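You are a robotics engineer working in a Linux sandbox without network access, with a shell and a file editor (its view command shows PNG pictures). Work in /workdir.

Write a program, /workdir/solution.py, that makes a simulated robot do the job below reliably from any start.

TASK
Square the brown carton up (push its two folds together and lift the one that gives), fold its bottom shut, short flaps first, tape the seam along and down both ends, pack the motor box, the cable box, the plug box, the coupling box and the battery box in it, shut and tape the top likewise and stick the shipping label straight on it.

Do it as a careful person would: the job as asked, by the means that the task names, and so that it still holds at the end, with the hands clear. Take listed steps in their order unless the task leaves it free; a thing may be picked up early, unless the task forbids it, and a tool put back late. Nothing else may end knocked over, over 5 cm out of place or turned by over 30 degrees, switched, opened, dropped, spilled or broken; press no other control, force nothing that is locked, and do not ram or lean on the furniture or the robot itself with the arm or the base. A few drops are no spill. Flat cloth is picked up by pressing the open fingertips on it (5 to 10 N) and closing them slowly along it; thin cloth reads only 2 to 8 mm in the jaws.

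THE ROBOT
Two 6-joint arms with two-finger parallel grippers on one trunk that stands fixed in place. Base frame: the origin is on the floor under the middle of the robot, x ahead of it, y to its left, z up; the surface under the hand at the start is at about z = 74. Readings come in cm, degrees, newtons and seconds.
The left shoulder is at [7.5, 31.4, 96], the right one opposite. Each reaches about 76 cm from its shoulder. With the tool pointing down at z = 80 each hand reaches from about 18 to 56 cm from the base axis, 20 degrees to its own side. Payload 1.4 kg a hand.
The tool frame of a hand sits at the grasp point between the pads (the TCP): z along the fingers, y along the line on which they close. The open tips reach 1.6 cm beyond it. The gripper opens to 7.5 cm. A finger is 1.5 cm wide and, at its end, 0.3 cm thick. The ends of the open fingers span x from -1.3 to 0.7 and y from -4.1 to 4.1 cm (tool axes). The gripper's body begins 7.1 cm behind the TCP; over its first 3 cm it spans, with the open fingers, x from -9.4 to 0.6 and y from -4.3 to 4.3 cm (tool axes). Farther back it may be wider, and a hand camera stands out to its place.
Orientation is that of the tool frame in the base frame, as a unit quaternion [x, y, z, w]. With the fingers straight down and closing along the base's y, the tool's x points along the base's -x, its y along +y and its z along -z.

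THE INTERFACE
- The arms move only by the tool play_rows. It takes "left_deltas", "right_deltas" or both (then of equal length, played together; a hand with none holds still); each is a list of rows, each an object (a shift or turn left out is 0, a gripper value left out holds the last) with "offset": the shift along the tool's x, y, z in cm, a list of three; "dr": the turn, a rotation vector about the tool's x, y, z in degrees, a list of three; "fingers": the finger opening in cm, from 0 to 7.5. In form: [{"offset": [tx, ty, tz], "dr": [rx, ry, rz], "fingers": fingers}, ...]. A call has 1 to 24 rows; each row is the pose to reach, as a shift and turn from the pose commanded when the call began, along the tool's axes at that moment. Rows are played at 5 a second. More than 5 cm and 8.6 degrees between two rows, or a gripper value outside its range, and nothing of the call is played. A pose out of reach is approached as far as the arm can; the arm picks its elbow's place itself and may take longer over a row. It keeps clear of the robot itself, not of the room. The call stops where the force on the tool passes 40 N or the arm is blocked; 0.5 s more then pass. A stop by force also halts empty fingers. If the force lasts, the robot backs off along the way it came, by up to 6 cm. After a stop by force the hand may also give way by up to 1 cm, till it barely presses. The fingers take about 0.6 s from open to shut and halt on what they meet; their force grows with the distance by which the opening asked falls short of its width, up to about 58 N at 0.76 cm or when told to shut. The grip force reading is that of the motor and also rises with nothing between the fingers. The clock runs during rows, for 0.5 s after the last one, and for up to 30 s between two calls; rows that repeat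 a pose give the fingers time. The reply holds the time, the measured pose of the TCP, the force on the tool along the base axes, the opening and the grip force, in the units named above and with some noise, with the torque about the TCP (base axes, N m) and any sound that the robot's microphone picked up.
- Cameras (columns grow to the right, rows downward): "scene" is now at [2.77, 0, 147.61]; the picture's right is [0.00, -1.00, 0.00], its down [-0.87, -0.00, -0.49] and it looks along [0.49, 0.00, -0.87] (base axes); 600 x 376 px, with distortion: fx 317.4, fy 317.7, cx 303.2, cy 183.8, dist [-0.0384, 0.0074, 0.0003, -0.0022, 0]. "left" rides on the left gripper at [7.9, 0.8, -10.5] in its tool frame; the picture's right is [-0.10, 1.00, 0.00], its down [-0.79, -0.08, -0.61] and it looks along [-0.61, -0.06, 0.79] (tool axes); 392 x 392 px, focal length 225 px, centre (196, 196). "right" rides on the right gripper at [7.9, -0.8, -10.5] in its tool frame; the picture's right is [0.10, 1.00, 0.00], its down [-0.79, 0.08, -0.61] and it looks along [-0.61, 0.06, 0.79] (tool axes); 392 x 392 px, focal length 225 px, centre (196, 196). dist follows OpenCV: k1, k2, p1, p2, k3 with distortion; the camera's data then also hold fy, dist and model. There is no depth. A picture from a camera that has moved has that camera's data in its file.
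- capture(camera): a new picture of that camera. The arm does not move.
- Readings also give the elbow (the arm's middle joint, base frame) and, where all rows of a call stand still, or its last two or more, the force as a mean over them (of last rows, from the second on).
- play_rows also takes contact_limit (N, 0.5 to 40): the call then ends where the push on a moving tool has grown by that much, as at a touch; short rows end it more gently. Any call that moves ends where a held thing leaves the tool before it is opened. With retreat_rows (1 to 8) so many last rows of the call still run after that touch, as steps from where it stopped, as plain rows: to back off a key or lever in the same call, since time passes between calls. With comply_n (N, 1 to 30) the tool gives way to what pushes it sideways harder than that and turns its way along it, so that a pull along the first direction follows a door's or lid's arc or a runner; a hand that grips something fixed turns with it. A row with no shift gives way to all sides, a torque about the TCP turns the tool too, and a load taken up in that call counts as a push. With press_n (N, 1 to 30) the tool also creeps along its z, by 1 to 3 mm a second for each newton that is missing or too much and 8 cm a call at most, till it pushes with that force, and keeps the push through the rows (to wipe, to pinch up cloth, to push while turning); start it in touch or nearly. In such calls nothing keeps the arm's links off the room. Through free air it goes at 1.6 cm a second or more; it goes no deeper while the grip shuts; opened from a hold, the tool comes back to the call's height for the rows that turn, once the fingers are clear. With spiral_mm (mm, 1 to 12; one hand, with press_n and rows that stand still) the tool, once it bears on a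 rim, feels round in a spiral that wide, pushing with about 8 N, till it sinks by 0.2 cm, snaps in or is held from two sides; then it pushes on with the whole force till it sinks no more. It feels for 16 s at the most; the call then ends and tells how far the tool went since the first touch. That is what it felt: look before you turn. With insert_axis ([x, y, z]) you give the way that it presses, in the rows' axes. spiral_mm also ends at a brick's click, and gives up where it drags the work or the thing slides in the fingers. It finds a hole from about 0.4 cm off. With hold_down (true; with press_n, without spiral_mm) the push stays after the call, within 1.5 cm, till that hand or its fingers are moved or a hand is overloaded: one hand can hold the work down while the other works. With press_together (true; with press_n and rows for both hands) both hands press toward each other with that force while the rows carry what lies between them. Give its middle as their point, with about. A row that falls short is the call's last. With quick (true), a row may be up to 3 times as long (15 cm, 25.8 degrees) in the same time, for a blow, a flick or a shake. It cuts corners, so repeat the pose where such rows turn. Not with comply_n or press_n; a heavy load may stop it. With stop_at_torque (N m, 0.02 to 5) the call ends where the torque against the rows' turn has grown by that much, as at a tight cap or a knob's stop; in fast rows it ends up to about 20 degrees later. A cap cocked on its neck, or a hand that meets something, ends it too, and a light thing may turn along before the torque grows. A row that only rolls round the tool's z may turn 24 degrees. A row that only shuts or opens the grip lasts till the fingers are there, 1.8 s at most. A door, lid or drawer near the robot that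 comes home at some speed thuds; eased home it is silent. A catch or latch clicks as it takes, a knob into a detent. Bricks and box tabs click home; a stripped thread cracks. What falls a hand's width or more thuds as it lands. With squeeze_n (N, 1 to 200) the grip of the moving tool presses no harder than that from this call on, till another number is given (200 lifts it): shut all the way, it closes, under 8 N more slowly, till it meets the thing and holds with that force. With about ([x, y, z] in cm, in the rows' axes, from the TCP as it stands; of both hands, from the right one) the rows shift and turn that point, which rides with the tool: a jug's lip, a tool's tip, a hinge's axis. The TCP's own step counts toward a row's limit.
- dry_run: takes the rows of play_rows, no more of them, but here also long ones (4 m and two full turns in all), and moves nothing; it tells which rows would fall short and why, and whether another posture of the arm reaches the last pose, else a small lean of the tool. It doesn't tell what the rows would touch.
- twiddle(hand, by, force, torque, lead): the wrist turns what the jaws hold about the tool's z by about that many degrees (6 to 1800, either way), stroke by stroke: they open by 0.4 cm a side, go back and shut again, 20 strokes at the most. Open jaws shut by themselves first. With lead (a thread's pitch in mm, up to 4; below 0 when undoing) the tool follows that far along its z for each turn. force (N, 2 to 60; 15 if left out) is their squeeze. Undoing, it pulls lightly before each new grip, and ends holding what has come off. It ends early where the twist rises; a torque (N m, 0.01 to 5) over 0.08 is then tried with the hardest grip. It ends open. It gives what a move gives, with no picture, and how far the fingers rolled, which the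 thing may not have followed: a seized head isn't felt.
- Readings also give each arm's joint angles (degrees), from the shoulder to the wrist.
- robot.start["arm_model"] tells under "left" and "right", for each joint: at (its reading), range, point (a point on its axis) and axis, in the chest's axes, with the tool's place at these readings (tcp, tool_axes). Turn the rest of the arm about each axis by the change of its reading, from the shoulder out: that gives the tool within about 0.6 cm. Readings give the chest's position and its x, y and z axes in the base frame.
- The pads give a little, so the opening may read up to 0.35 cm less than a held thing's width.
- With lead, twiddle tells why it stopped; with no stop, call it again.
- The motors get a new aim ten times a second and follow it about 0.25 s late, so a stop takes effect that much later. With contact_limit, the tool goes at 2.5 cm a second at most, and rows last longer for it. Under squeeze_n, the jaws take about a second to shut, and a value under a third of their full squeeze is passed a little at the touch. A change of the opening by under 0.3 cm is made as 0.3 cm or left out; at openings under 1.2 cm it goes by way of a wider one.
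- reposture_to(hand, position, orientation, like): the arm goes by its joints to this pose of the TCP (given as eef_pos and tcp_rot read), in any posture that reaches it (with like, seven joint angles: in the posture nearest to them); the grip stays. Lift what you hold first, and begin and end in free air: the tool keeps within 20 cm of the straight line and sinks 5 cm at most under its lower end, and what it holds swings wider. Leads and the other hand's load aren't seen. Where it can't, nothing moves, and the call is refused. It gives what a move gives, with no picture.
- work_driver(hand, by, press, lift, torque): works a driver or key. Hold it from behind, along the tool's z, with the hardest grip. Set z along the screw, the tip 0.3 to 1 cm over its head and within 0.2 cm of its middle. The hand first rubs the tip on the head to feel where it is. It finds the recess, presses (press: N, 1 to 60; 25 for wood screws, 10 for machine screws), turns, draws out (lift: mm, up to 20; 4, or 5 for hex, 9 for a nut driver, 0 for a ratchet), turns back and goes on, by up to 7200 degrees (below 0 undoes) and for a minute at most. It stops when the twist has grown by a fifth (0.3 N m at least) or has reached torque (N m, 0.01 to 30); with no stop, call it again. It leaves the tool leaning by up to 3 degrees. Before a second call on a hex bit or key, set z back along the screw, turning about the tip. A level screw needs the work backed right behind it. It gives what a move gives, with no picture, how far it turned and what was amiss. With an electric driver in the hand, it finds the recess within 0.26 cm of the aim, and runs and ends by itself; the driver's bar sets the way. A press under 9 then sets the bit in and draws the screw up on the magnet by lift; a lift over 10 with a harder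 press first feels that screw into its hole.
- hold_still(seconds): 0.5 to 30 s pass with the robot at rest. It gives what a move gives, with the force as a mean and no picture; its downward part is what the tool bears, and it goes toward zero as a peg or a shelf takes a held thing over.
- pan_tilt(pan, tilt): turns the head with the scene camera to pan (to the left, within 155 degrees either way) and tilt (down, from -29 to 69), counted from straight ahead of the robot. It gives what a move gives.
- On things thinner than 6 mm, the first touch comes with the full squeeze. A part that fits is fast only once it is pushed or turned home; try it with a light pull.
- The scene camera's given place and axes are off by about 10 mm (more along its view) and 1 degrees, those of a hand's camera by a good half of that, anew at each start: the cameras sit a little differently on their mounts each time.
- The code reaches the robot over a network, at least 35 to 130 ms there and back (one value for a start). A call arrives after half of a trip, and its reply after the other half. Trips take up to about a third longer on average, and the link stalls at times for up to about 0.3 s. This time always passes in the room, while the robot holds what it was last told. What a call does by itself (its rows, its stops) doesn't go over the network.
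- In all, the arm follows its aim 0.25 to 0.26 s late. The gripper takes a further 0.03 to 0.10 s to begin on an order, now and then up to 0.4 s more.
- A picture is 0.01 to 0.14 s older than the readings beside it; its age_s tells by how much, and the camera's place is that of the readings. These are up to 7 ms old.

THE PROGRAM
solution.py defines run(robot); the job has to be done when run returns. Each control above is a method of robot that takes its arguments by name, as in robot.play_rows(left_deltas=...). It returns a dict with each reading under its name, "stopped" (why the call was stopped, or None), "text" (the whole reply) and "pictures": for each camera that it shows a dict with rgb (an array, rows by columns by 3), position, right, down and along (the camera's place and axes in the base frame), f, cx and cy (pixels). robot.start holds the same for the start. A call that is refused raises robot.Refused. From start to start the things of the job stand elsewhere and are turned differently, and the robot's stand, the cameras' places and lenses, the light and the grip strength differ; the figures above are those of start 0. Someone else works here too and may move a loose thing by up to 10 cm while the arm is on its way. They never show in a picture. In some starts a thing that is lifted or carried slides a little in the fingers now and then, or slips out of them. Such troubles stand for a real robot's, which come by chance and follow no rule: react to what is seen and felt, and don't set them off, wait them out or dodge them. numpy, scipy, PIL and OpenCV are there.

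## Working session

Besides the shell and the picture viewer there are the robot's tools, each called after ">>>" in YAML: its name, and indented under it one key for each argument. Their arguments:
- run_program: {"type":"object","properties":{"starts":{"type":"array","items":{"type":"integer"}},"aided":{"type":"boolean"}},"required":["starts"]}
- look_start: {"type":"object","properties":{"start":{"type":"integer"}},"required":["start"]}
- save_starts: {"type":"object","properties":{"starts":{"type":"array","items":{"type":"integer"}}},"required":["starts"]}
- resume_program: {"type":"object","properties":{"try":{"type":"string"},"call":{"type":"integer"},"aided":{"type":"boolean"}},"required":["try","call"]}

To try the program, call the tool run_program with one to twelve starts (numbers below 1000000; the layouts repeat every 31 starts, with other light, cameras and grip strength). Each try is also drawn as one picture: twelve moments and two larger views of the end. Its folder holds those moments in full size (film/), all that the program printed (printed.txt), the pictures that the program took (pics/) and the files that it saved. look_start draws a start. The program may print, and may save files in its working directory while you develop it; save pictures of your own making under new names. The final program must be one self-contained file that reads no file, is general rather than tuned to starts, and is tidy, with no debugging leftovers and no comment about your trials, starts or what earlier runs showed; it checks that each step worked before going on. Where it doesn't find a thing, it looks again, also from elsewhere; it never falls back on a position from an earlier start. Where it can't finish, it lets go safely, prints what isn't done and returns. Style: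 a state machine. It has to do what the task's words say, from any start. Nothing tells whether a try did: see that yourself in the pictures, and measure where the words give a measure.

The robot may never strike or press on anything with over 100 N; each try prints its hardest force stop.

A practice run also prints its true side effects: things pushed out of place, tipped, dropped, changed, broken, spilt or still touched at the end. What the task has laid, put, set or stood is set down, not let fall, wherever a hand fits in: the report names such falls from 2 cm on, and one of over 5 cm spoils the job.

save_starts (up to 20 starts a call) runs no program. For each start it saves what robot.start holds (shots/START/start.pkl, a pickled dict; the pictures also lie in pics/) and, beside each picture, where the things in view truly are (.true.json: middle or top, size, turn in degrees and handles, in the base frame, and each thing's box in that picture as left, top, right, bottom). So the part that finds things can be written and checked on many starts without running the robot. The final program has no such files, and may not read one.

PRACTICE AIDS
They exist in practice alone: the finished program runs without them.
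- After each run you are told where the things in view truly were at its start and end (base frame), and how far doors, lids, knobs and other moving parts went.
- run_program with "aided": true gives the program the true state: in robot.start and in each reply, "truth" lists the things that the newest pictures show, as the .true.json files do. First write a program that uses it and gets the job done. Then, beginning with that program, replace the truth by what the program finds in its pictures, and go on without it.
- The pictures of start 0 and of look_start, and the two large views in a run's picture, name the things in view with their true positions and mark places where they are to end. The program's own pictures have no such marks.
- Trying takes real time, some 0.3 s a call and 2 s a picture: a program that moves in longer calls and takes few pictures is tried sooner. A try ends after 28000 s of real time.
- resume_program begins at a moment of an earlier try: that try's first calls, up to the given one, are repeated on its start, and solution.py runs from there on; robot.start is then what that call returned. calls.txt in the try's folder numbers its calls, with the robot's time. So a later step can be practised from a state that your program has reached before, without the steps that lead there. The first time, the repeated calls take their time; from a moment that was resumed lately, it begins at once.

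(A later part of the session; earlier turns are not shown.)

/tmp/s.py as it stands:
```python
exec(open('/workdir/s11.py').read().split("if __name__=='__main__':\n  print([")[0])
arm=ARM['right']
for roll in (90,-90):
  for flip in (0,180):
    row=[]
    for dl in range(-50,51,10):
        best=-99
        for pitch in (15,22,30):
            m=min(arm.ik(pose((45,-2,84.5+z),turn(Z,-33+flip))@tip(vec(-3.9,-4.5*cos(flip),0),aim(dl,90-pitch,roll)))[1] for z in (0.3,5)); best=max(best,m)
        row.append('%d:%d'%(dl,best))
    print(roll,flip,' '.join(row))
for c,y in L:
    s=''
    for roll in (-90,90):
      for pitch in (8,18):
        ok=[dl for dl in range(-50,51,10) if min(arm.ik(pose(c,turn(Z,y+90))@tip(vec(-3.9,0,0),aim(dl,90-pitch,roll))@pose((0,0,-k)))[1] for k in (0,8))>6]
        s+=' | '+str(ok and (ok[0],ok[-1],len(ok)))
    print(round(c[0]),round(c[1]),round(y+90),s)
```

```bash
cd /workdir && wc -l new/*.py && cat build.sh && cat ed.py
```

```text
   155 new/bench.py
   138 new/dev.py
   219 new/eyes.py
   726 new/job.py
   203 new/kin.py
    80 new/model.py
   255 new/rig.py
   125 new/room.py
   177 new/see.py
  2078 total
#!/bin/bash
# ./build.sh [dev [STOP_STATE [MAXFAIL [extra.py]]]]
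cd /workdir; cat new/{kin,room,see,model,rig,eyes,bench,job}.py > solution.py
if [ "$1" = dev ]; then echo "STOP = '$2'; MAXFAIL = ${3:-2}" >> solution.py; cat new/dev.py $4 >> solution.py; fi
python3 -m py_compile solution.py && wc -l solution.py
def sub(f,a,b):
    f='/workdir/new/%s.py'%f; s=open(f).read(); assert s.count(a)==1,(f,a,s.count(a)); open(f,'w').write(s.replace(a,b))
def cut(f,a,b,new):
    f='/workdir/new/%s.py'%f; s=open(f).read(); assert s.count(a)==1,(f,a,s.count(a)); i=s.index(a); j=s.index(b,i+1) if b else len(s); open(f,'w').write(s[:i]+new+s[j:])
```

```bash
cd /workdir && cat new/rig.py
```

```text
class Rig:
    """The robot's arms, driven by true poses in the base frame.

    The joints are soft, so each command leads its goal by what friction, the load and the wanted push will take."""
    STIFFNESS = np.radians([80, 80, 80, 10, 10, 10])
    FRICTION, DRAG = vec(0.47, 0.33, 0.42, 0.9, 0.9, 0.9), vec(0.14, 0.14, 0.15, 0.6, 0.6, 0.6)
    SAG = vec(0, 0.08, 0.3, 0, 0, 0)
    FLEX, PLAY = vec(0, 0.08, 0.1, 0.35, 0.35, 0.3), vec(0.15, 0.1, 0.03, 0.08, 0.12, 0.05)
    ZEROED = vec(0, 17, 80, 82, 90, 0)
    PARKED = vec(-50, 0, 110, 60, 90, 0)

    def __init__(self, robot):
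        self.robot = robot
        chest = np.array(robot.start["chest position"], float)
        self.ideal, self.arm = ({h: Arm(robot.start["arm_model"][h], chest) for h in HANDS} for _ in range(2))
        self.room = Room(self.arm)
        self.bias, self.slack, self.trim = ({h: np.zeros(6) for h in HANDS} for _ in range(3))
        self.push = {h: NONE for h in HANDS}
        self.point = {h: TIP for h in HANDS}
        self.load = {h: (0.0, NONE) for h in HANDS}
        self.motors, self.angles, self.now, self.opening = {}, {}, {}, {}
        self.read(robot.start)
        self.goal, self.sent = dict(self.angles), dict(self.motors)
        self.unsure = set(HANDS)

    def read(self, reply):
        for h in HANDS:
            if h + "_joint angles" in reply:
                self.motors[h] = np.array(reply[h + "_joint angles"], float)[Arm.USED] + self.bias[h]
                self.angles[h] = self.motors[h] + self.give(h, self.motors[h])
                self.now[h] = self.arm[h].fk(self.angles[h])
                self.opening[h] = reply[h + "_opening"]
        return reply

    def shift(self, hand, bias):
        """Where the arm's foot lies for these errors of its joints, given that the tool is read right in the posture of its zeroing."""
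        return (self.ideal[hand].fk(self.ZEROED) - self.ideal[hand].fk(self.ZEROED + bias))[:3, 3]

    def correct(self, hand, bias, shift):
        """From now on take the joints to lie this far from their readings, and the arm's foot this far from its model's."""
        arm, change = self.arm[hand], bias - self.bias[hand]
        arm.lo, arm.hi, arm.base = arm.lo + change, arm.hi + change, self.ideal[hand].base + shift
        for angles in (self.bias, self.motors, self.angles, self.goal, self.sent):
            angles[hand] = angles[hand] + change
        self.now[hand] = arm.fk(self.angles[hand])

    def aimed(self, hand):
        return self.arm[hand].fk(self.goal[hand])

    def lag(self, hand):
        """How far the hand's working point is from its goal."""
        return apply(self.now[hand], self.point[hand]) - apply(self.aimed(hand), self.point[hand])

    def carry(self, hand, balls=(), weight=0.0, centre=NONE, point=TIP):
        """Take note of what the hand holds, in the tool's axes; by default, nothing."""
        self.room.held[hand] = np.reshape(balls, (-1, 4))
        self.load[hand], self.point[hand] = (weight, centre), point

    def burden(self, hand, q):
        """The joint torques that bear the load."""
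        arm, (weight, centre) = self.arm[hand], self.load[hand]
        return arm.torques(q, apply(arm.fk(q), centre), weight * Z)

    def weight(self, hand, q):
        """The joint torques that bear the arm itself and the load."""
        arm = self.arm[hand]
        own = arm.torques(q, apply(arm.fk(q), (-2, 0, -11)), 7.5 * Z) + arm.torques(q, arm.joints(q)[1:3].mean(0), 18 * Z) * (0, 1, 1, 0, 0, 0)
        return own + self.burden(hand, q)

    def give(self, hand, q):
        """How far the links lie from the motors' angles: they bend under the weight and trail by their play."""
        return -self.FLEX * self.weight(hand, q) - self.PLAY * self.slack[hand]

    def lead(self, hand, q, push, most_give=9.0):
        """The joint command that holds the arm at q while it pushes with this force, or with as much as the joints are let to give."""
        arm = self.arm[hand]
        torque = arm.torques(q, apply(arm.fk(q), self.point[hand]), push)
        torque /= max(1, np.abs(torque / self.STIFFNESS).max() / most_give)
        friction = (self.FRICTION + self.DRAG * np.abs(torque + self.weight(hand, q))) * self.slack[hand]
        ahead = (torque + self.burden(hand, q)) / self.STIFFNESS + friction - self.SAG - self.give(hand, q) + self.trim[hand]
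        q = np.clip(q + ahead, arm.lo + 0.5, arm.hi - 0.5)
        straight = max(0, 4 - arm.bend + self.bias[hand][2] - q[2])
        return q + straight * vec(0, -0.5, 1, -0.5, 0, 0)

    def play(self, commands, fingers=None, **options):
        """Send joint commands as rows, with rows put between where a step is too long."""
        def told(h, q):
            return self.ideal[h].fk(q - self.bias[h])
        rows = {h: [self.sent[h]] for h in commands}
        for ends in zip(*commands.values()):
            steps = [gap(told(h, rows[h][-1]), told(h, q)) for h, q in zip(commands, ends)]
            n = max(1, math.ceil(max(max(d / 4.6, a / 8.0) for d, a in steps)))
            for h, q in zip(commands, ends):
                rows[h] += list(np.linspace(rows[h][-1], q, n + 1)[1:])
        for i in range(1, len(next(iter(rows.values()))), 24):
            deltas = {}
            for h, path in rows.items():
                steps = [inv(told(h, self.sent[h])) @ told(h, q) for q in path[i:i + 24]]
                grip = {"fingers": float(min(fingers[h], 7.5))} if fingers and h in fingers else {}
                deltas[h + "_deltas"] = [dict(grip, offset=D[:3, 3].tolist(), dr=rotvec(D[:3, :3]).tolist()) for D in steps]
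            try:
                reply = self.read(self.robot.play_rows(**deltas, **options))
                why = reply["stopped"] or next(("%s: %s" % item for item in reply.items() if "out of reach" in item[0]), None)
            except self.robot.Refused as refusal:
                why = str(refusal)
            for h, path in rows.items():
                self.sent[h] = path[i:i + 24][-1]
                if why:
                    self.sent[h], self.goal[h] = self.motors[h], self.angles[h]
                    self.slack[h], self.trim[h], self.push[h] = np.zeros(6), np.zeros(6), NONE
                    self.unsure.add(h)
            if why:
                raise Trouble("a move was cut short (%s)" % why)

    def run(self, angles, pushes=None, fingers=None, most_give=9.0):
        """Lead the arms through these joint angles, one row each."""
        commands = {h: [] for h in angles}
        for h, path in angles.items():
            for i, q in enumerate(path):
                self.slack[h] = np.clip(self.slack[h] + (q - self.goal[h]) / 0.25, -1, 1)
                self.trim[h] = self.trim[h] * np.exp(-np.abs(q - self.goal[h]) / 3)
                self.goal[h], self.push[h] = q, pushes[h][i] if pushes else NONE
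                commands[h].append(self.lead(h, q, self.push[h], most_give))
        self.play(commands, fingers)

    def solve(self, hand, T):
        q, margin = self.arm[hand].ik(T)
        if margin < -4:
            raise Trouble("the %s hand cannot reach %s" % (hand, T[:3, 3].round()))
        return q

    def follow(self, paths, step=1.5, deg=5.0, push=None, fingers=None, **options):
        """Go straight through way poses, the hands in time with each other. push gives a force for all poses or for each."""
        angles, pushes = {h: [] for h in paths}, {h: [] for h in paths}
        last = {h: (self.aimed(h), self.push[h]) for h in paths}
        for i in range(len(next(iter(paths.values())))):
            ends = {h: (paths[h][i], np.broadcast_to(push[h], (len(paths[h]), 3))[i] if push else NONE) for h in paths}
            sizes = [(*gap(last[h][0], ends[h][0]), np.linalg.norm(ends[h][1] - last[h][1])) for h in paths]
            n = max(1, math.ceil(max(max(d / step, a / deg, f / 3) for d, a, f in sizes) - 1e-6))
            for h, t in itertools.product(paths, np.arange(1, n + 1) / n):
                angles[h].append(self.solve(h, blend(last[h][0], ends[h][0], t)))
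                pushes[h].append(last[h][1] * (1 - t) + ends[h][1] * t)
            last = ends
        self.run(angles, pushes, fingers, **options)

    def press(self, forces):
        """Change the push of the hands where they are."""
        self.follow({h: [self.aimed(h)] for h in forces}, push=forces)

    def gauge(self, hand, opening, skip=(), alone=True):
        other = OTHER[hand]
        return self.room.gauge(hand, opening, None if alone else self.room.balls(other, self.goal[other], self.opening[other]), skip)

    def rate(self, hand, poses, opening=0.0, skip=()):
        """How well the arm can take these poses: 24 when far from its joints' limits and 2 cm clear of things, below 0 if it cannot."""
        Q = []
        margin = 20
        for T in poses:
            q, spare = self.arm[hand].ik(T)
            Q.append(q)
            margin = min(margin, spare)
            if margin < 0:
                return margin - 100
        gaps = self.gauge(hand, opening, skip)(np.array(Q))
        clear = 10 * min(gaps[:, 2:].min(), gaps[..., 1:].min(), 2)
        return min(margin, clear) * (1 + max(margin, clear) / 100)

    def travel(self, goals, fingers=None):
        """Bring the hands to these poses or joint angles by clear ways, together where they keep apart."""
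        goals = {h: g if g.ndim == 1 else self.solve(h, g) for h, g in goals.items()}
        rows = {}
        for h, q in goals.items():
            gaps = self.gauge(h, max(self.opening[h], (fingers or {}).get(h, 0)), alone=len(goals) == 2)
            rows[h] = self.pace(h, self.room.way(h, self.goal[h], q, gaps))
        if len(rows) == 2:
            n = max(len(r) for r in rows.values())
            rows = {h: np.vstack([r] + [r[-1]] * (n - len(r))) for h, r in rows.items()}
            apart = self.apart(rows["left"], rows["right"])
            if apart.min() < min(4, apart[0] - 0.5, apart[-1] - 0.5):
                for h in HANDS if self.apart(rows["left"][0], goals["right"]).min() < 4 else HANDS[::-1]:
                    self.travel({h: goals[h]}, fingers)
                return
        self.run(rows, fingers=fingers)

    def apart(self, left, right, opening=7.5):
        """The gap between the arms, for each pair of their sets of angles."""
        left, right = np.broadcast_arrays(left, right)
        return self.room.gauge("left", opening, self.room.balls("right", right, opening))(left)[..., -1].min(1)

    def pace(self, hand, corners):
        """Rows along a way that start and stop gently."""
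        Q = np.vstack([corners[0]] + [self.room.line(a, b, 1.0)[1:] for a, b in zip(corners, corners[1:])])
        _, tcp, R = self.arm[hand].frames(Q)
        turned = np.degrees(Rot.from_matrix(R[:-1].transpose(0, 2, 1) @ R[1:]).magnitude())
        along = np.append(0, np.cumsum(np.maximum(np.linalg.norm(np.diff(tcp, axis=0), axis=1) / 3.8, turned / 6.5) + 1e-6))
        n = math.ceil(along[-1]) + 2
        speed = np.minimum(np.minimum(np.arange(n) + 1, n - np.arange(n)) / 3, 1)
        return np.column_stack([np.interp(np.cumsum(speed) / speed.sum() * along[-1], along, q) for q in Q.T])

    def settle(self, *hands):
        """In free air, take out what is left between the goal and the pose reached."""
        for _ in range(3):
            commands = {}
            for h in (h for h in hands if np.linalg.norm(self.lag(h)) > 0.2):
                error = self.goal[h] - self.angles[h]
                behind, past = error * self.slack[h] >= 0, (error * self.slack[h] < 0) & (np.abs(error) > 0.3)
                self.trim[h] = self.trim[h] + np.where(behind | past, error, 0) * 0.8
                self.slack[h] = np.where(past, -np.sign(self.slack[h]), self.slack[h])
                commands[h] = [self.lead(h, self.goal[h], self.push[h])] * 2
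            if commands:
                self.play(commands)

    def reach(self, goals, fingers=None):
        self.travel(goals, fingers)
        self.settle(*goals)

    def grip(self, hand, opening, rows=3, **options):
        """The arm is told to move by a hair: told to stand still as it lets go, the robot would drop the command's lead."""
        self.play({hand: [self.sent[hand] + 0.02] * rows}, {hand: opening}, **options)

    def wait(self, seconds):
        self.read(self.robot.hold_still(seconds=seconds))

    def park(self, *hands):
        """Put the arms aside, out of the head's view. There a command that has got out of step is set anew."""
        goals = {h: self.PARKED for h in hands or HANDS if np.abs(self.goal[h] - self.PARKED).max() > 1}
        if goals:
            self.travel(goals)
        for h in self.unsure.intersection(hands or HANDS):
            q = self.sent[h] - self.bias[h]
            T = self.ideal[h].fk(q)
            self.read(self.robot.reposture_to(hand=h, position=T[:3, 3].tolist(), orientation=Rot.from_matrix(T[:3, :3]).as_quat().tolist(),
                                              like=np.insert(q, 2, 0).tolist()))
            self.unsure.remove(h)

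    def back_off(self, hand):
        """Stop pushing and move up and away from whatever the hand is near, and most of all from the robot itself."""
        gaps = self.gauge(hand, self.opening[hand], alone=False)
        self.goal[hand] = self.angles[hand]
        steps = [2 * unit(d) for d in itertools.product((-1, 0, 1), (-1, 0, 1), (0, 1)) if any(d)]
        path = [self.now[hand]]
        for _ in range(10):
            poses = [pose(step) @ path[-1] for step in steps]
            Q, margins = zip(*(self.arm[hand].ik(T) for T in poses))
            crowding = np.maximum(3 - gaps(np.array(Q)), 0).max(1)
            crowding = crowding.sum(1) + 3 * crowding[:, [1, 2, -2, -1]].sum(1)
            best = int(np.argmin(crowding - 0.3 * np.array(steps)[:, 2] + 100 * (np.array(margins) < 0)))
            if margins[best] < 0 or not crowding.any():
                break
            path.append(poses[best])
            if not crowding[best]:
                break
        self.follow({hand: path})
```

```bash
cd /workdir && sed -n 1,380p new/job.py
```

```text
def flap_path(C, flap, keys, angles, force, along=0):
    """Poses and pushes that fold a flap through these angles.

    keys give, for some angles, the fingertips' distance from the hinge and their heading, lean and roll."""
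    out, distance, hinge = FLAPS[flap]
    poses, pushes = [], []
    for angle in angles:
        r, heading, lean, roll = (np.interp(angle, [key[0] for key in keys], column) for column in np.array(keys).T[1:])
        face = out * cos(angle) + Z * sin(angle)
        p = out * distance + Z * hinge + r * (Z * cos(angle) - out * sin(angle)) + 0.25 * face + along * X
        poses.append(C @ tip(p, aim(heading, lean, roll)))
        pushes.append(-C[:3, :3] @ face * force * np.clip(angle / 20 + 0.15, 0, 1))
    return poses, pushes


def box_grip(size, lean, offset, heading=0):
    """The tool's pose in a box's frame."""
    depth = min(0.7 + 0.02 * lean, size[2] - 2.1)
    return pose(turn(Z, heading) @ vec(offset, 0, size[2] / 2 - depth), aim(heading, lean))


def box_grips(size, leans):
    """The grips that fit a box, each with its width."""
    return [(box_grip(size, lean, offset, 90 * k), size[1 - k % 2]) for k in range(4) if size[1 - k % 2] < 6.1
            for lean in leans for offset in {0, -max(size[k % 2] / 2 - 2.5, 0)}]


def gun_grip(lean, along, depth, heading):
    """The tool's pose in the gun's frame, on the handle, with the fingers leaning toward the nose."""
    R = turn(Y, -lean) @ aim(heading, 0)
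    return pose(vec(along, HANDLE[1], 0) + R[:, 2] * depth, R)


class Job:
    """The state machine. A state is a method that does one step, checks it and gives the next state."""
    STATES = {"calibrate": "measure the cameras and the arms", "survey": "find the things",
              "stage_gun": "lay the tape gun ready", "clear": "make room for the carton", "slide": "slide the flat carton to its place",
              "square": "square the carton up", "turn_over": "stand the carton bottom up",
              "bottom_short": "fold the bottom's short flaps", "bottom_long": "fold the bottom's long flaps", "tape_bottom": "tape the bottom",
              "turn_upright": "turn the carton upright", "pack": "pack the boxes",
              "top_short": "fold the top's short flaps", "top_long": "fold the top's long flaps", "tape_top": "tape the top",
              "label": "stick the label on", "rub_label": "rub the label down", "return_gun": "put the tape gun back"}
    TRIES = 6

    # Where the carton is worked on (x, y, yaw).
    OPENING, ACROSS, TAPING, PACKING, LABELLING = (41, 0, 2), (42, 0, -90), (45, -2, -33), (42.5, 0, -34), (48, 3, 25)
    TAPING_GRIP = gun_grip(15, -5.3, 1.2, 180)
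    GUN_GRIPS = [gun_grip(lean, along, 0.6, heading) for lean, along, heading in
                 ((0, -6.5, 0), (0, -6.5, 180), (20, -6, 0), (-20, -7.5, 180), (35, -5.5, 0), (-33, -9, 180), (48, -5.5, 0), (-45, -12, 180))]

    # Corner angle, push, right tip below its fold, left tip up its wall, and the hands' leans.
    SQUARING = [(5, 9, 0, 0, 56, 0), (8, 14, 0, 0, 56, 0), (15, 19, 0, 0, 56, 0), (22, 9, 0, 0, 54, 0), (32, 6, 0, 0, 50, 0),
                (45, 4, 0.5, 0, 46, 0), (60, 3, 1.5, 0, 44, 0), (75, 3, 2.5, 0, 40, 0), (80, 2, 2.5, 1.5, 38, 0), (90, 2, 2.5, 2, 40, 0),
                (105, 3, 3, 4, 52, 10), (120, 3, 3, 5, 62, 20), (137, 6, 3, 6, 68, 25), (120, 1, 3, 5, 62, 20), (100, 0, 3, 5, 62, 10)]

    # A box's place in the carton (x, y), its tilt toward the middle as it goes in, and the lean and offset of its grip.
    SLOTS = {"motor": (-3.6, 4.9, 17, 8, 4.1), "cable": (-4.7, -4.4, 15, 4, 3.6), "plug": (7.3, 5.1, 20, 33, -1.3),
             "coupling": (3.7, -3.5, 13, 20, 0), "battery": (8.4, -4.3, 20, 39, -0.7)}

    def __init__(self, robot):
        self.bench = Bench(robot)
        self.rig, self.eyes, self.room = self.bench.rig, self.bench.eyes, self.bench.room
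        self.gun_home = self.gun_ready = None
        self.packed = []
        self.state, self.failures = "calibrate", collections.Counter()

    def run(self):
        while self.state != "done":
            self.step()
            if self.failures[self.state] >= self.TRIES:
                names = list(self.STATES)
                print("Not done:", "; ".join(self.STATES[name] for name in names[names.index(self.state):]))
                return
        print("The carton is packed, taped and labelled.")

    def step(self):
        try:
            if self.bench.hold:
                self.bench.let_go()
            self.state = getattr(self, self.state)()
        except Trouble as trouble:
            print("Could not %s: %s." % (self.STATES[self.state], trouble))
            self.failures[self.state] += 1
            for _ in range(3):
                with contextlib.suppress(Trouble):
                    self.bench.let_go()
                    break

    # Making ready

    def calibrate(self):
        self.room.things["unknown"] = [block(pose((60, 0, TABLE + 4)), (90, 130, 8)), block(pose((80, 0, TABLE + 16)), (28, 130, 32))]
        self.rig.park()
        self.bench.note_carton(self.eyes.calibrate(), "lying")
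        return "survey"

    def survey(self):
        self.room.things["board"] = self.eyes.surroundings(self.eyes.capture("scene"))
        self.bench.look("gun", "label", *BOXES)
        del self.room.things["unknown"]
        return "stage_gun"

    def site(self):
        """Balls that cover the room which the carton and the hands need until the carton stands."""
        frames, ways = self.sliding()
        sheet = np.array([(x, y, 2, 2.5) for x in np.linspace(-12.5, 12.5, 8) for y in np.linspace(-28.5, 12, 13)])
        hands = [self.lane(paths[h], 0, h, 0.7) for paths in (ways, self.squaring(*self.OPENING, 0)[0]) for h in HANDS]
        return np.vstack([placed(F, sheet) for F in frames] + hands + [(*self.PACKING[:2], TABLE, 19)])

    def elbow_room(self, name, T, site):
        """The gap from a thing at T to the site, and its least gap to another thing or the table's edge."""
        blocks = self.bench.blocks(name, T)
        points = corners(blocks[:1] if name == "gun" else blocks)[0]
        balls = GUN_BALLS if name == "gun" else box_balls(self.eyes.size[name])
        others = leeway(placed(T, balls), self.room.blocks(("table", "trunk", "carton", name)))
        return leeway(site, blocks), min(others, min(map(self.eyes.inside_table, points)) + 2)

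    def stage_gun(self):
        """Turn the gun so that the right hand can take it as it must for taping."""
        bench = self.bench
        bench.look("gun", "carton")
        site = self.site()

        def merit(G):
            free, apart = self.elbow_room("gun", G, site)
            if min(free, apart) < 0:
                return min(free, apart) - 200
            poses = [back(G @ grip, way) for grip in (self.GUN_GRIPS[0], self.TAPING_GRIP) for way in (0, 7)]
            return self.rig.rate("right", poses, 5.5, ["gun"]) + 3 * min(free, 2) + 3 * min(apart, 4)
        self.gun_ready = max((flat(x, y, yaw, GUN_HEIGHT) for x in range(28, 53, 3) for y in range(-55, -30, 3) for yaw in range(35, 80, 10)), key=merit)
        self.move_gun(self.gun_ready, 3, 12)
        return "clear"

    def gun_way(self, goal):
        """How to take the gun, its grip then, and where to lay it: at its goal or, if no one grip serves both places, part of the way round.

        A far gun is taken with the fingers tilted about its handle, and turns with them as they shut."""
        def rate(T):
            return min(self.rig.rate("right", [T, back(T, 7)], 5.5, ["gun"]), 12)
        ways = [(rate(self.bench.place["gun"] @ taking) - 0.1 * i - abs(tilt) / 4, taking, grip) for i, grip in enumerate(self.GUN_GRIPS)
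                for tilt in (0, -24, 24) for taking in [pose(HANDLE, turn(X, tilt)) @ pose(-HANDLE) @ grip]]
        stops = [flat(x, y, bearing(goal[:3, 0]) + off, GUN_HEIGHT) for off in (0, -40, 40, -80, 80, -120, 120) for x in (38, 44, 32) for y in (-45, -52, -38)]
        for G in [goal] + [G for G in stops if leeway(placed(G, GUN_BALLS), self.room.blocks(("table", "gun"))) > 1]:
            for merit, taking, grip in sorted(ways, key=first, reverse=True):
                if merit > -6 and rate(G @ grip) > 3:
                    return taking, grip, G
        raise Trouble("the gun cannot be got at")

    def move_gun(self, goal, *tolerance):
        bench = self.bench
        for _ in range(4):
            bench.look("gun")
            if self.gun_home is not None and near(bench.place["gun"], goal, *tolerance):
                return
            taking, grip, stop = self.gun_way(goal)
            bench.pick("right", "gun", taking, 2.1, 200)
            bench.carry("right", "gun", grip, bench.hold[3])
            if self.gun_home is None:
                self.gun_home = bench.hold[3]
            bench.put(stop)
        raise Trouble("the gun does not lie as it is put")

    def clear(self):
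        """Move the boxes that lie where the carton is made, or that it would cut off from the left arm."""
        bench = self.bench
        bench.look("carton")
        site = self.site()
        needed = [name for name in BOXES if self.elbow_room(name, bench.place[name], site)[0] < 0]
        far = [name for name in BOXES if self.distance(name) > 55 or bench.place[name][1, 3] < 22]
        if self.rearrange({*needed, *far}, BOXES, site):
            self.failures["clear"] += 0.2
            return "clear"
        if needed:
            raise Trouble("the %s box cannot be got at" % needed[0])
        return "square" if self.laid_out() else "slide"

    def distance(self, name):
        return np.linalg.norm((self.bench.place[name][:3, 3] - self.rig.arm["left"].base)[:2])

    def rearrange(self, astray, loose, site):
        """Move one of the boxes astray, or a loose one that lies in the hand's lane to them. Tells whether there was a way to."""
        place, lanes, drawings = self.bench.place, {}, {}
        for name in sorted(astray, key=self.distance):
            grips = self.grips(name, [name]) or self.grips(name, BOXES)
            if grips:
                lanes[name] = self.lane([back(place[name] @ grips[0][0], way) for way in (0, 3.5, 7)], 7.5)
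            elif drawing := self.drawing(name):
                path, route = drawings[name] = drawing
                lanes[name] = np.vstack([self.lane(path, 0)] + [placed(B, box_balls(self.eyes.size[name]), 1.2) for B in route[1:]])
        for name in sorted(loose, key=self.distance):
            others = [lane for other, lane in lanes.items() if other != name]
            if name in astray or any(self.elbow_room(name, place[name], lane)[0] < 0 for lane in others):
                if self.restage(name, np.vstack([site] + others)):
                    return True
        for name, (path, route) in drawings.items():
            if leeway(lanes[name], self.room.blocks(("table", "trunk", "carton", name))) > -0.9:
                self.draw_in(name, path, route[-1])
                return True
        return any(self.restage(name, site) for name in sorted(astray, key=self.distance))

    def lane(self, path, opening, hand="left", swell=1.0):
        centres, radii = self.room.balls(hand, np.array([self.rig.solve(hand, T) for T in path]), opening)
        return np.vstack([np.column_stack([row, radii + swell]) for row in centres])

    def packing_grip(self, name, B):
        """How well a box at B can be taken as it must be for its slot when its turn comes, and its frame the better way round."""
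        size, gone = self.eyes.size[name], list(BOXES)[:list(BOXES).index(name) + 1]
        grip = box_grip(size, *self.SLOTS[name][3:])
        frames = [B @ flat(0, 0, yaw, 0) for yaw in (0, 180)]
        rates = [self.rig.rate("left", [F @ grip, back(F @ grip, 7)], min(size[1] + 3.3, 7.5), gone) for F in frames]
        return max(rates), frames[int(np.argmax(rates))], grip

    def rate_grip(self, B, grip, width, skip):
        T = B @ grip
        return self.rig.rate("left", [T, back(T, 7), up(back(T, 2), 3)], min(width + 3.3, 7.5), skip)

    def spare_reach(self, name, B):
        return max(self.rig.arm["left"].ik(B @ grip)[1] for grip, _ in box_grips(self.eyes.size[name], (15, 30, 40)))

    def grips(self, name, skip):
        """The grips with which a box can be taken where it lies, each with its width, the best first."""
        grips = box_grips(self.eyes.size[name], (-30, -15, 0, 15, 30, 40, 45))
        rated = [(self.rate_grip(self.bench.place[name], *grip, skip), grip) for grip in grips]
        return [grip for rate, grip in sorted(rated, key=lambda r: 2 * np.linalg.norm(r[1][0][:2, 3]) - r[0]) if rate > 5]

    def restage(self, name, site):
        """Set a box down where it is out of the way and can be taken for packing. Tells whether there was a way to."""
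        bench, base = self.bench, self.rig.arm["left"].base
        grips, spots = self.grips(name, [name])[:6], []
        for r, angle, yaw in itertools.product(range(21, 55, 3), range(-8, 66, 6), range(-60, 91, 30)) if grips else ():
            S = box_pose((*(base + turn(Z, angle) @ (r * X))[:2], angle + yaw), self.eyes.size[name])
            free, apart = self.elbow_room(name, S, site)
            if free > 1.2 and apart > 1.5 and S[1, 3] > 24:
                rate = self.packing_grip(name, S)[0]
                spots.append((min(rate, 20) / 3 + min(apart, 5) + 0.5 * min(free, 3) - abs(yaw) / 45 - gap(bench.place[name], S)[0] / 25, rate, S))
        for _, rate, S in sorted(spots, key=lambda spot: -spot[0]):
            for (grip, width), yaw in itertools.product(grips, (0, 180)) if rate > 8 else ():
                if self.rate_grip(S @ flat(0, 0, yaw, 0), grip, width, [name]) > 8:
                    bench.pick("left", name, grip, width, 35)
                    bench.regauge((3, 25))
                    bench.put(S @ flat(0, 0, yaw, 0))
                    return True
        return False

    def route(self, name, veer, steps):
        """The poses of a box that is drawn toward the left arm, veering for the first steps, till it can be gripped or meets the carton."""
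        route, points = [self.bench.place[name]], box_balls(self.eyes.size[name])[:, :3]
        least = min(distances(apply(route[0], points), self.room.things["carton"]).min() - 0.1, 1.3)
        while len(route) < 3 or len(route) < 14 and self.spare_reach(name, route[-1]) < 16:
            heading = bearing(route[-1][:3, 3] - self.rig.arm["left"].base) + veer * (len(route) <= steps)
            B = pose(turn(Z, heading) @ X * -2) @ route[-1]
            if distances(apply(B, points), self.room.things["carton"]).min() < least:
                break
            route.append(B)
        return route

    def drawing(self, name):
        """How a finger hooked over its far edge draws a box nearer: the hand's poses and the box's."""
        rig, size = self.rig, self.eyes.size[name]
        routes = [(self.route(name, veer, steps), veer) for veer, steps in [(0, 0), *itertools.product((-20, -40, -55), (2, 4, 7, 13))]]
        route, veer = max(routes, key=lambda r: min(self.spare_reach(name, r[0][-1]), 16) - len(r[0]) + r[1] / 30)
        B = route[0]

        def hook(off, aside, lean, roll):
            heading = bearing(B[:3, 3] - rig.arm["left"].base) + off
            d = turn(Z, heading) @ X
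            start, run = aside * np.cross(Z, d) @ B[:3, :2], d @ B[:3, :2]
            edge = ((vec(*size[:2]) / 2 - start * np.sign(run)) / (np.abs(run) + 1e-6)).min()
            p = aside * np.cross(Z, d) + d * (edge + 0.7) + Z * (size[2] / 2 - 0.7 * cos(lean) / sin(lean))
            points = [B[:3, 3] + 3 * Z - d, B[:3, 3] + Z] + [T[:3, 3] for T in route] + [route[-1][:3, 3] + 4 * Z]
            path = [tip(p + point, aim(heading, lean, roll)) for point in points]
            rates = [min(rig.rate("left", path, 0, skip), 14) for skip in (BOXES, [name])]
            return rates[0] > 2, rates[0] + 0.3 * rates[1] - 2 * abs(aside) - lean / 5 - abs(off - veer / 2) / 10, path
        hands = [(45, 0), *itertools.product((55, 62, 68), (90, -90))]
        fit, _, path = max((hook(off, aside, *hand) for off in (0, -15, 15, -30) for aside in (0, -1, 1, -1.8, 1.8) for hand in hands),
                           key=lambda hook: hook[:2])
        return (path, route) if fit and len(route) > 1 else None

    def draw_in(self, name, path, goal):
        bench, rig = self.bench, self.rig
        before = bench.place[name]
        rig.reach({"left": path[0]}, {"left": 0})
        bench.confirm("left", name)
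        path = [bench.place[name] @ inv(before) @ T for T in path]
        rig.follow({"left": path[1:2]})
        rig.settle("left")
        rig.follow({"left": path[2:]}, step=1, push={"left": [-3 * Z] * (len(path) - 3) + [NONE]})
        bench.note(name, goal)

    # Making the carton

    def laid_out(self):
        return self.bench.carton[3] > 10 or near(flat(*self.bench.carton[:3]), flat(*self.OPENING), 2.5, 6)

    def sliding(self):
        """The frames of the flat carton on the way to its place, and the poses of the hands that lead it by its folds."""
        frames = [blend(flat(*self.bench.carton[:3]), flat(*self.OPENING), t) for t in np.linspace(0, 1, 4)]
        keys = [(frames[0], 2, 5), (frames[0], 2, 1.2), (frames[0], 2, 0.1), *((F, 0, 0.1) for F in frames), (frames[-1], 1, 0.2), (frames[-1], 2, 4)]

        def way(h, along, pitch):
            R = turn(Y, -pitch) @ aim(0, 0)
            path = [F @ tip((along, SIDE[h] * (20.9 + clear) - 8.5, z + 0.7 * abs(sin(pitch))), R) for F, clear, z in keys]
            return min(self.rig.rate(h, path, 0, ["table", "carton", "gun", *BOXES]), 16) - abs(pitch) / 3 - abs(along) / 4, path
        options = [{h: max((way(h, along, pitch) for pitch in range(-20, 31, 10)), key=first) for h in HANDS} for along in (0, -8, 8)]
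        ways = max(options, key=lambda ways: min(map(first, ways.values())))
        return frames, {h: ways[h][1] for h in HANDS}

    def slide(self):
        """Bring the flat carton to where both hands lie right for squaring it."""
        bench, rig = self.bench, self.rig
        frames, ways = self.sliding()
        self.failures["slide"] += 0.5
        bench.approach({h: ways[h][0] for h in HANDS}, dict.fromkeys(HANDS, 0))
        rig.follow({h: ways[h][1:2] for h in HANDS})
        rig.settle(*HANDS)
        pushes = {h: [-1.5 * Z] + [-5 * SIDE[h] * F[:3, 1] - 0.5 * Z for F in frames] + [NONE] * 2 for h in HANDS}
        rig.follow({h: ways[h][2:] for h in HANDS}, step=0.7, deg=2, push=pushes)
        bench.note_carton((*self.OPENING, bench.carton[3]))
        return "clear"

    def squaring(self, x, y, yaw, corner):
        """Poses and pushes for the hands that open the carton and bend it past square.

        The left fingertip is planted on the table and the carton is pushed up to it: any higher, it would press the fold shut."""
        F = flat(x, y, yaw) @ pose(0.9 * Y)
        keys = [key for key in self.SQUARING if key[0] > corner + 2 or key[0] > 90]
        poses, pushes = ({h: [] for h in HANDS} for _ in range(2))
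        for angle, force, depth, rise, *leans in [(corner if corner > 10 else 0, 4, *keys[0][2:])] + keys:
            r = 17 - depth * (angle > 90)
            left = vec(0, 12.3 - rise * cos(angle), 0.1 + rise * sin(angle))
            right = vec(0, -11.8 - r * cos(angle) - 0.15 * depth, max(r * sin(angle) - depth * (angle <= 90) - 0.3, 0.1))
            push = F[:3, :3] @ unit(right - left) * force
            poses["left"].append(F @ tip(left, aim(-90, leans[0], -90)))
            poses["right"].append(F @ tip(right, aim(90, leans[1], 90)))
            pushes["left"].append(push - np.interp(angle, (22, 60), (7, 2)) * (rise == 0) * Z)
            pushes["right"].append(-push - 2 * (angle == 0) * Z)
        for h in HANDS:
            out, (wide, down) = F[:3, 1] * SIDE[h], (0, 7) if h == "left" and corner < 70 else (2.4, 1.5)
            poses[h] = [pose(wide * out + z * Z) @ poses[h][0] for z in (5, 1.2, 0)] + poses[h] + [pose(7 * out + 2 * Z) @ poses[h][-1]]
            pushes[h] = [NONE, NONE, -down * Z] + pushes[h] + [NONE]
        return poses, pushes

    def square(self):
        """Push the folds together, lift the right one, and bend the walls past square so that they stay."""
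        bench, rig = self.bench, self.rig
        bench.look("carton")
        if not self.laid_out():
            return "clear"
        poses, pushes = self.squaring(*bench.carton)

        def go(part, step=1.2):
            """Gives the distance between the fingertips."""
            rig.follow({h: poses[h][part] for h in HANDS}, step=step, deg=4, push={h: pushes[h][part] for h in HANDS}, most_give=20)
            return np.linalg.norm(apply(rig.now["left"], TIP) - apply(rig.now["right"], TIP))
        bench.approach({h: poses[h][0] for h in HANDS}, dict.fromkeys(HANDS, 0))
        go(slice(1, 2))
        rig.settle(*HANDS)
        span = go(slice(2, 4), 0.35)
        if bench.carton[3] < 10:
            if rig.lag("left")[2] > 0.6 or span - go(slice(4, -10), 0.7) < 1.3:
                go(slice(3, 1, -1))
                raise Trouble("its folds do not give")
            go(slice(-10, -3))
        else:
            go(slice(4, -3))
        rig.wait(3)
        go(slice(-3, None))
        bench.note_carton((*bench.carton[:3], 87))
        bench.look("carton")
        if not 78 < bench.carton[3] < 102:
            raise Trouble("its corners stand at %.0f degrees" % bench.carton[3])
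        return "turn_over"

    def clamping(self, half, stations, cant=0.0):
        """Poses and pushes that lead the carton between the backs of two fingers, and how well the arms can take them.

        A station gives the point midway between the fingers, the direction of the left one from there, and their spin about that line.
        Canted, each finger touches with one corner of its tip, so that the carton is free to swing. A steeper finger would slip."""
```

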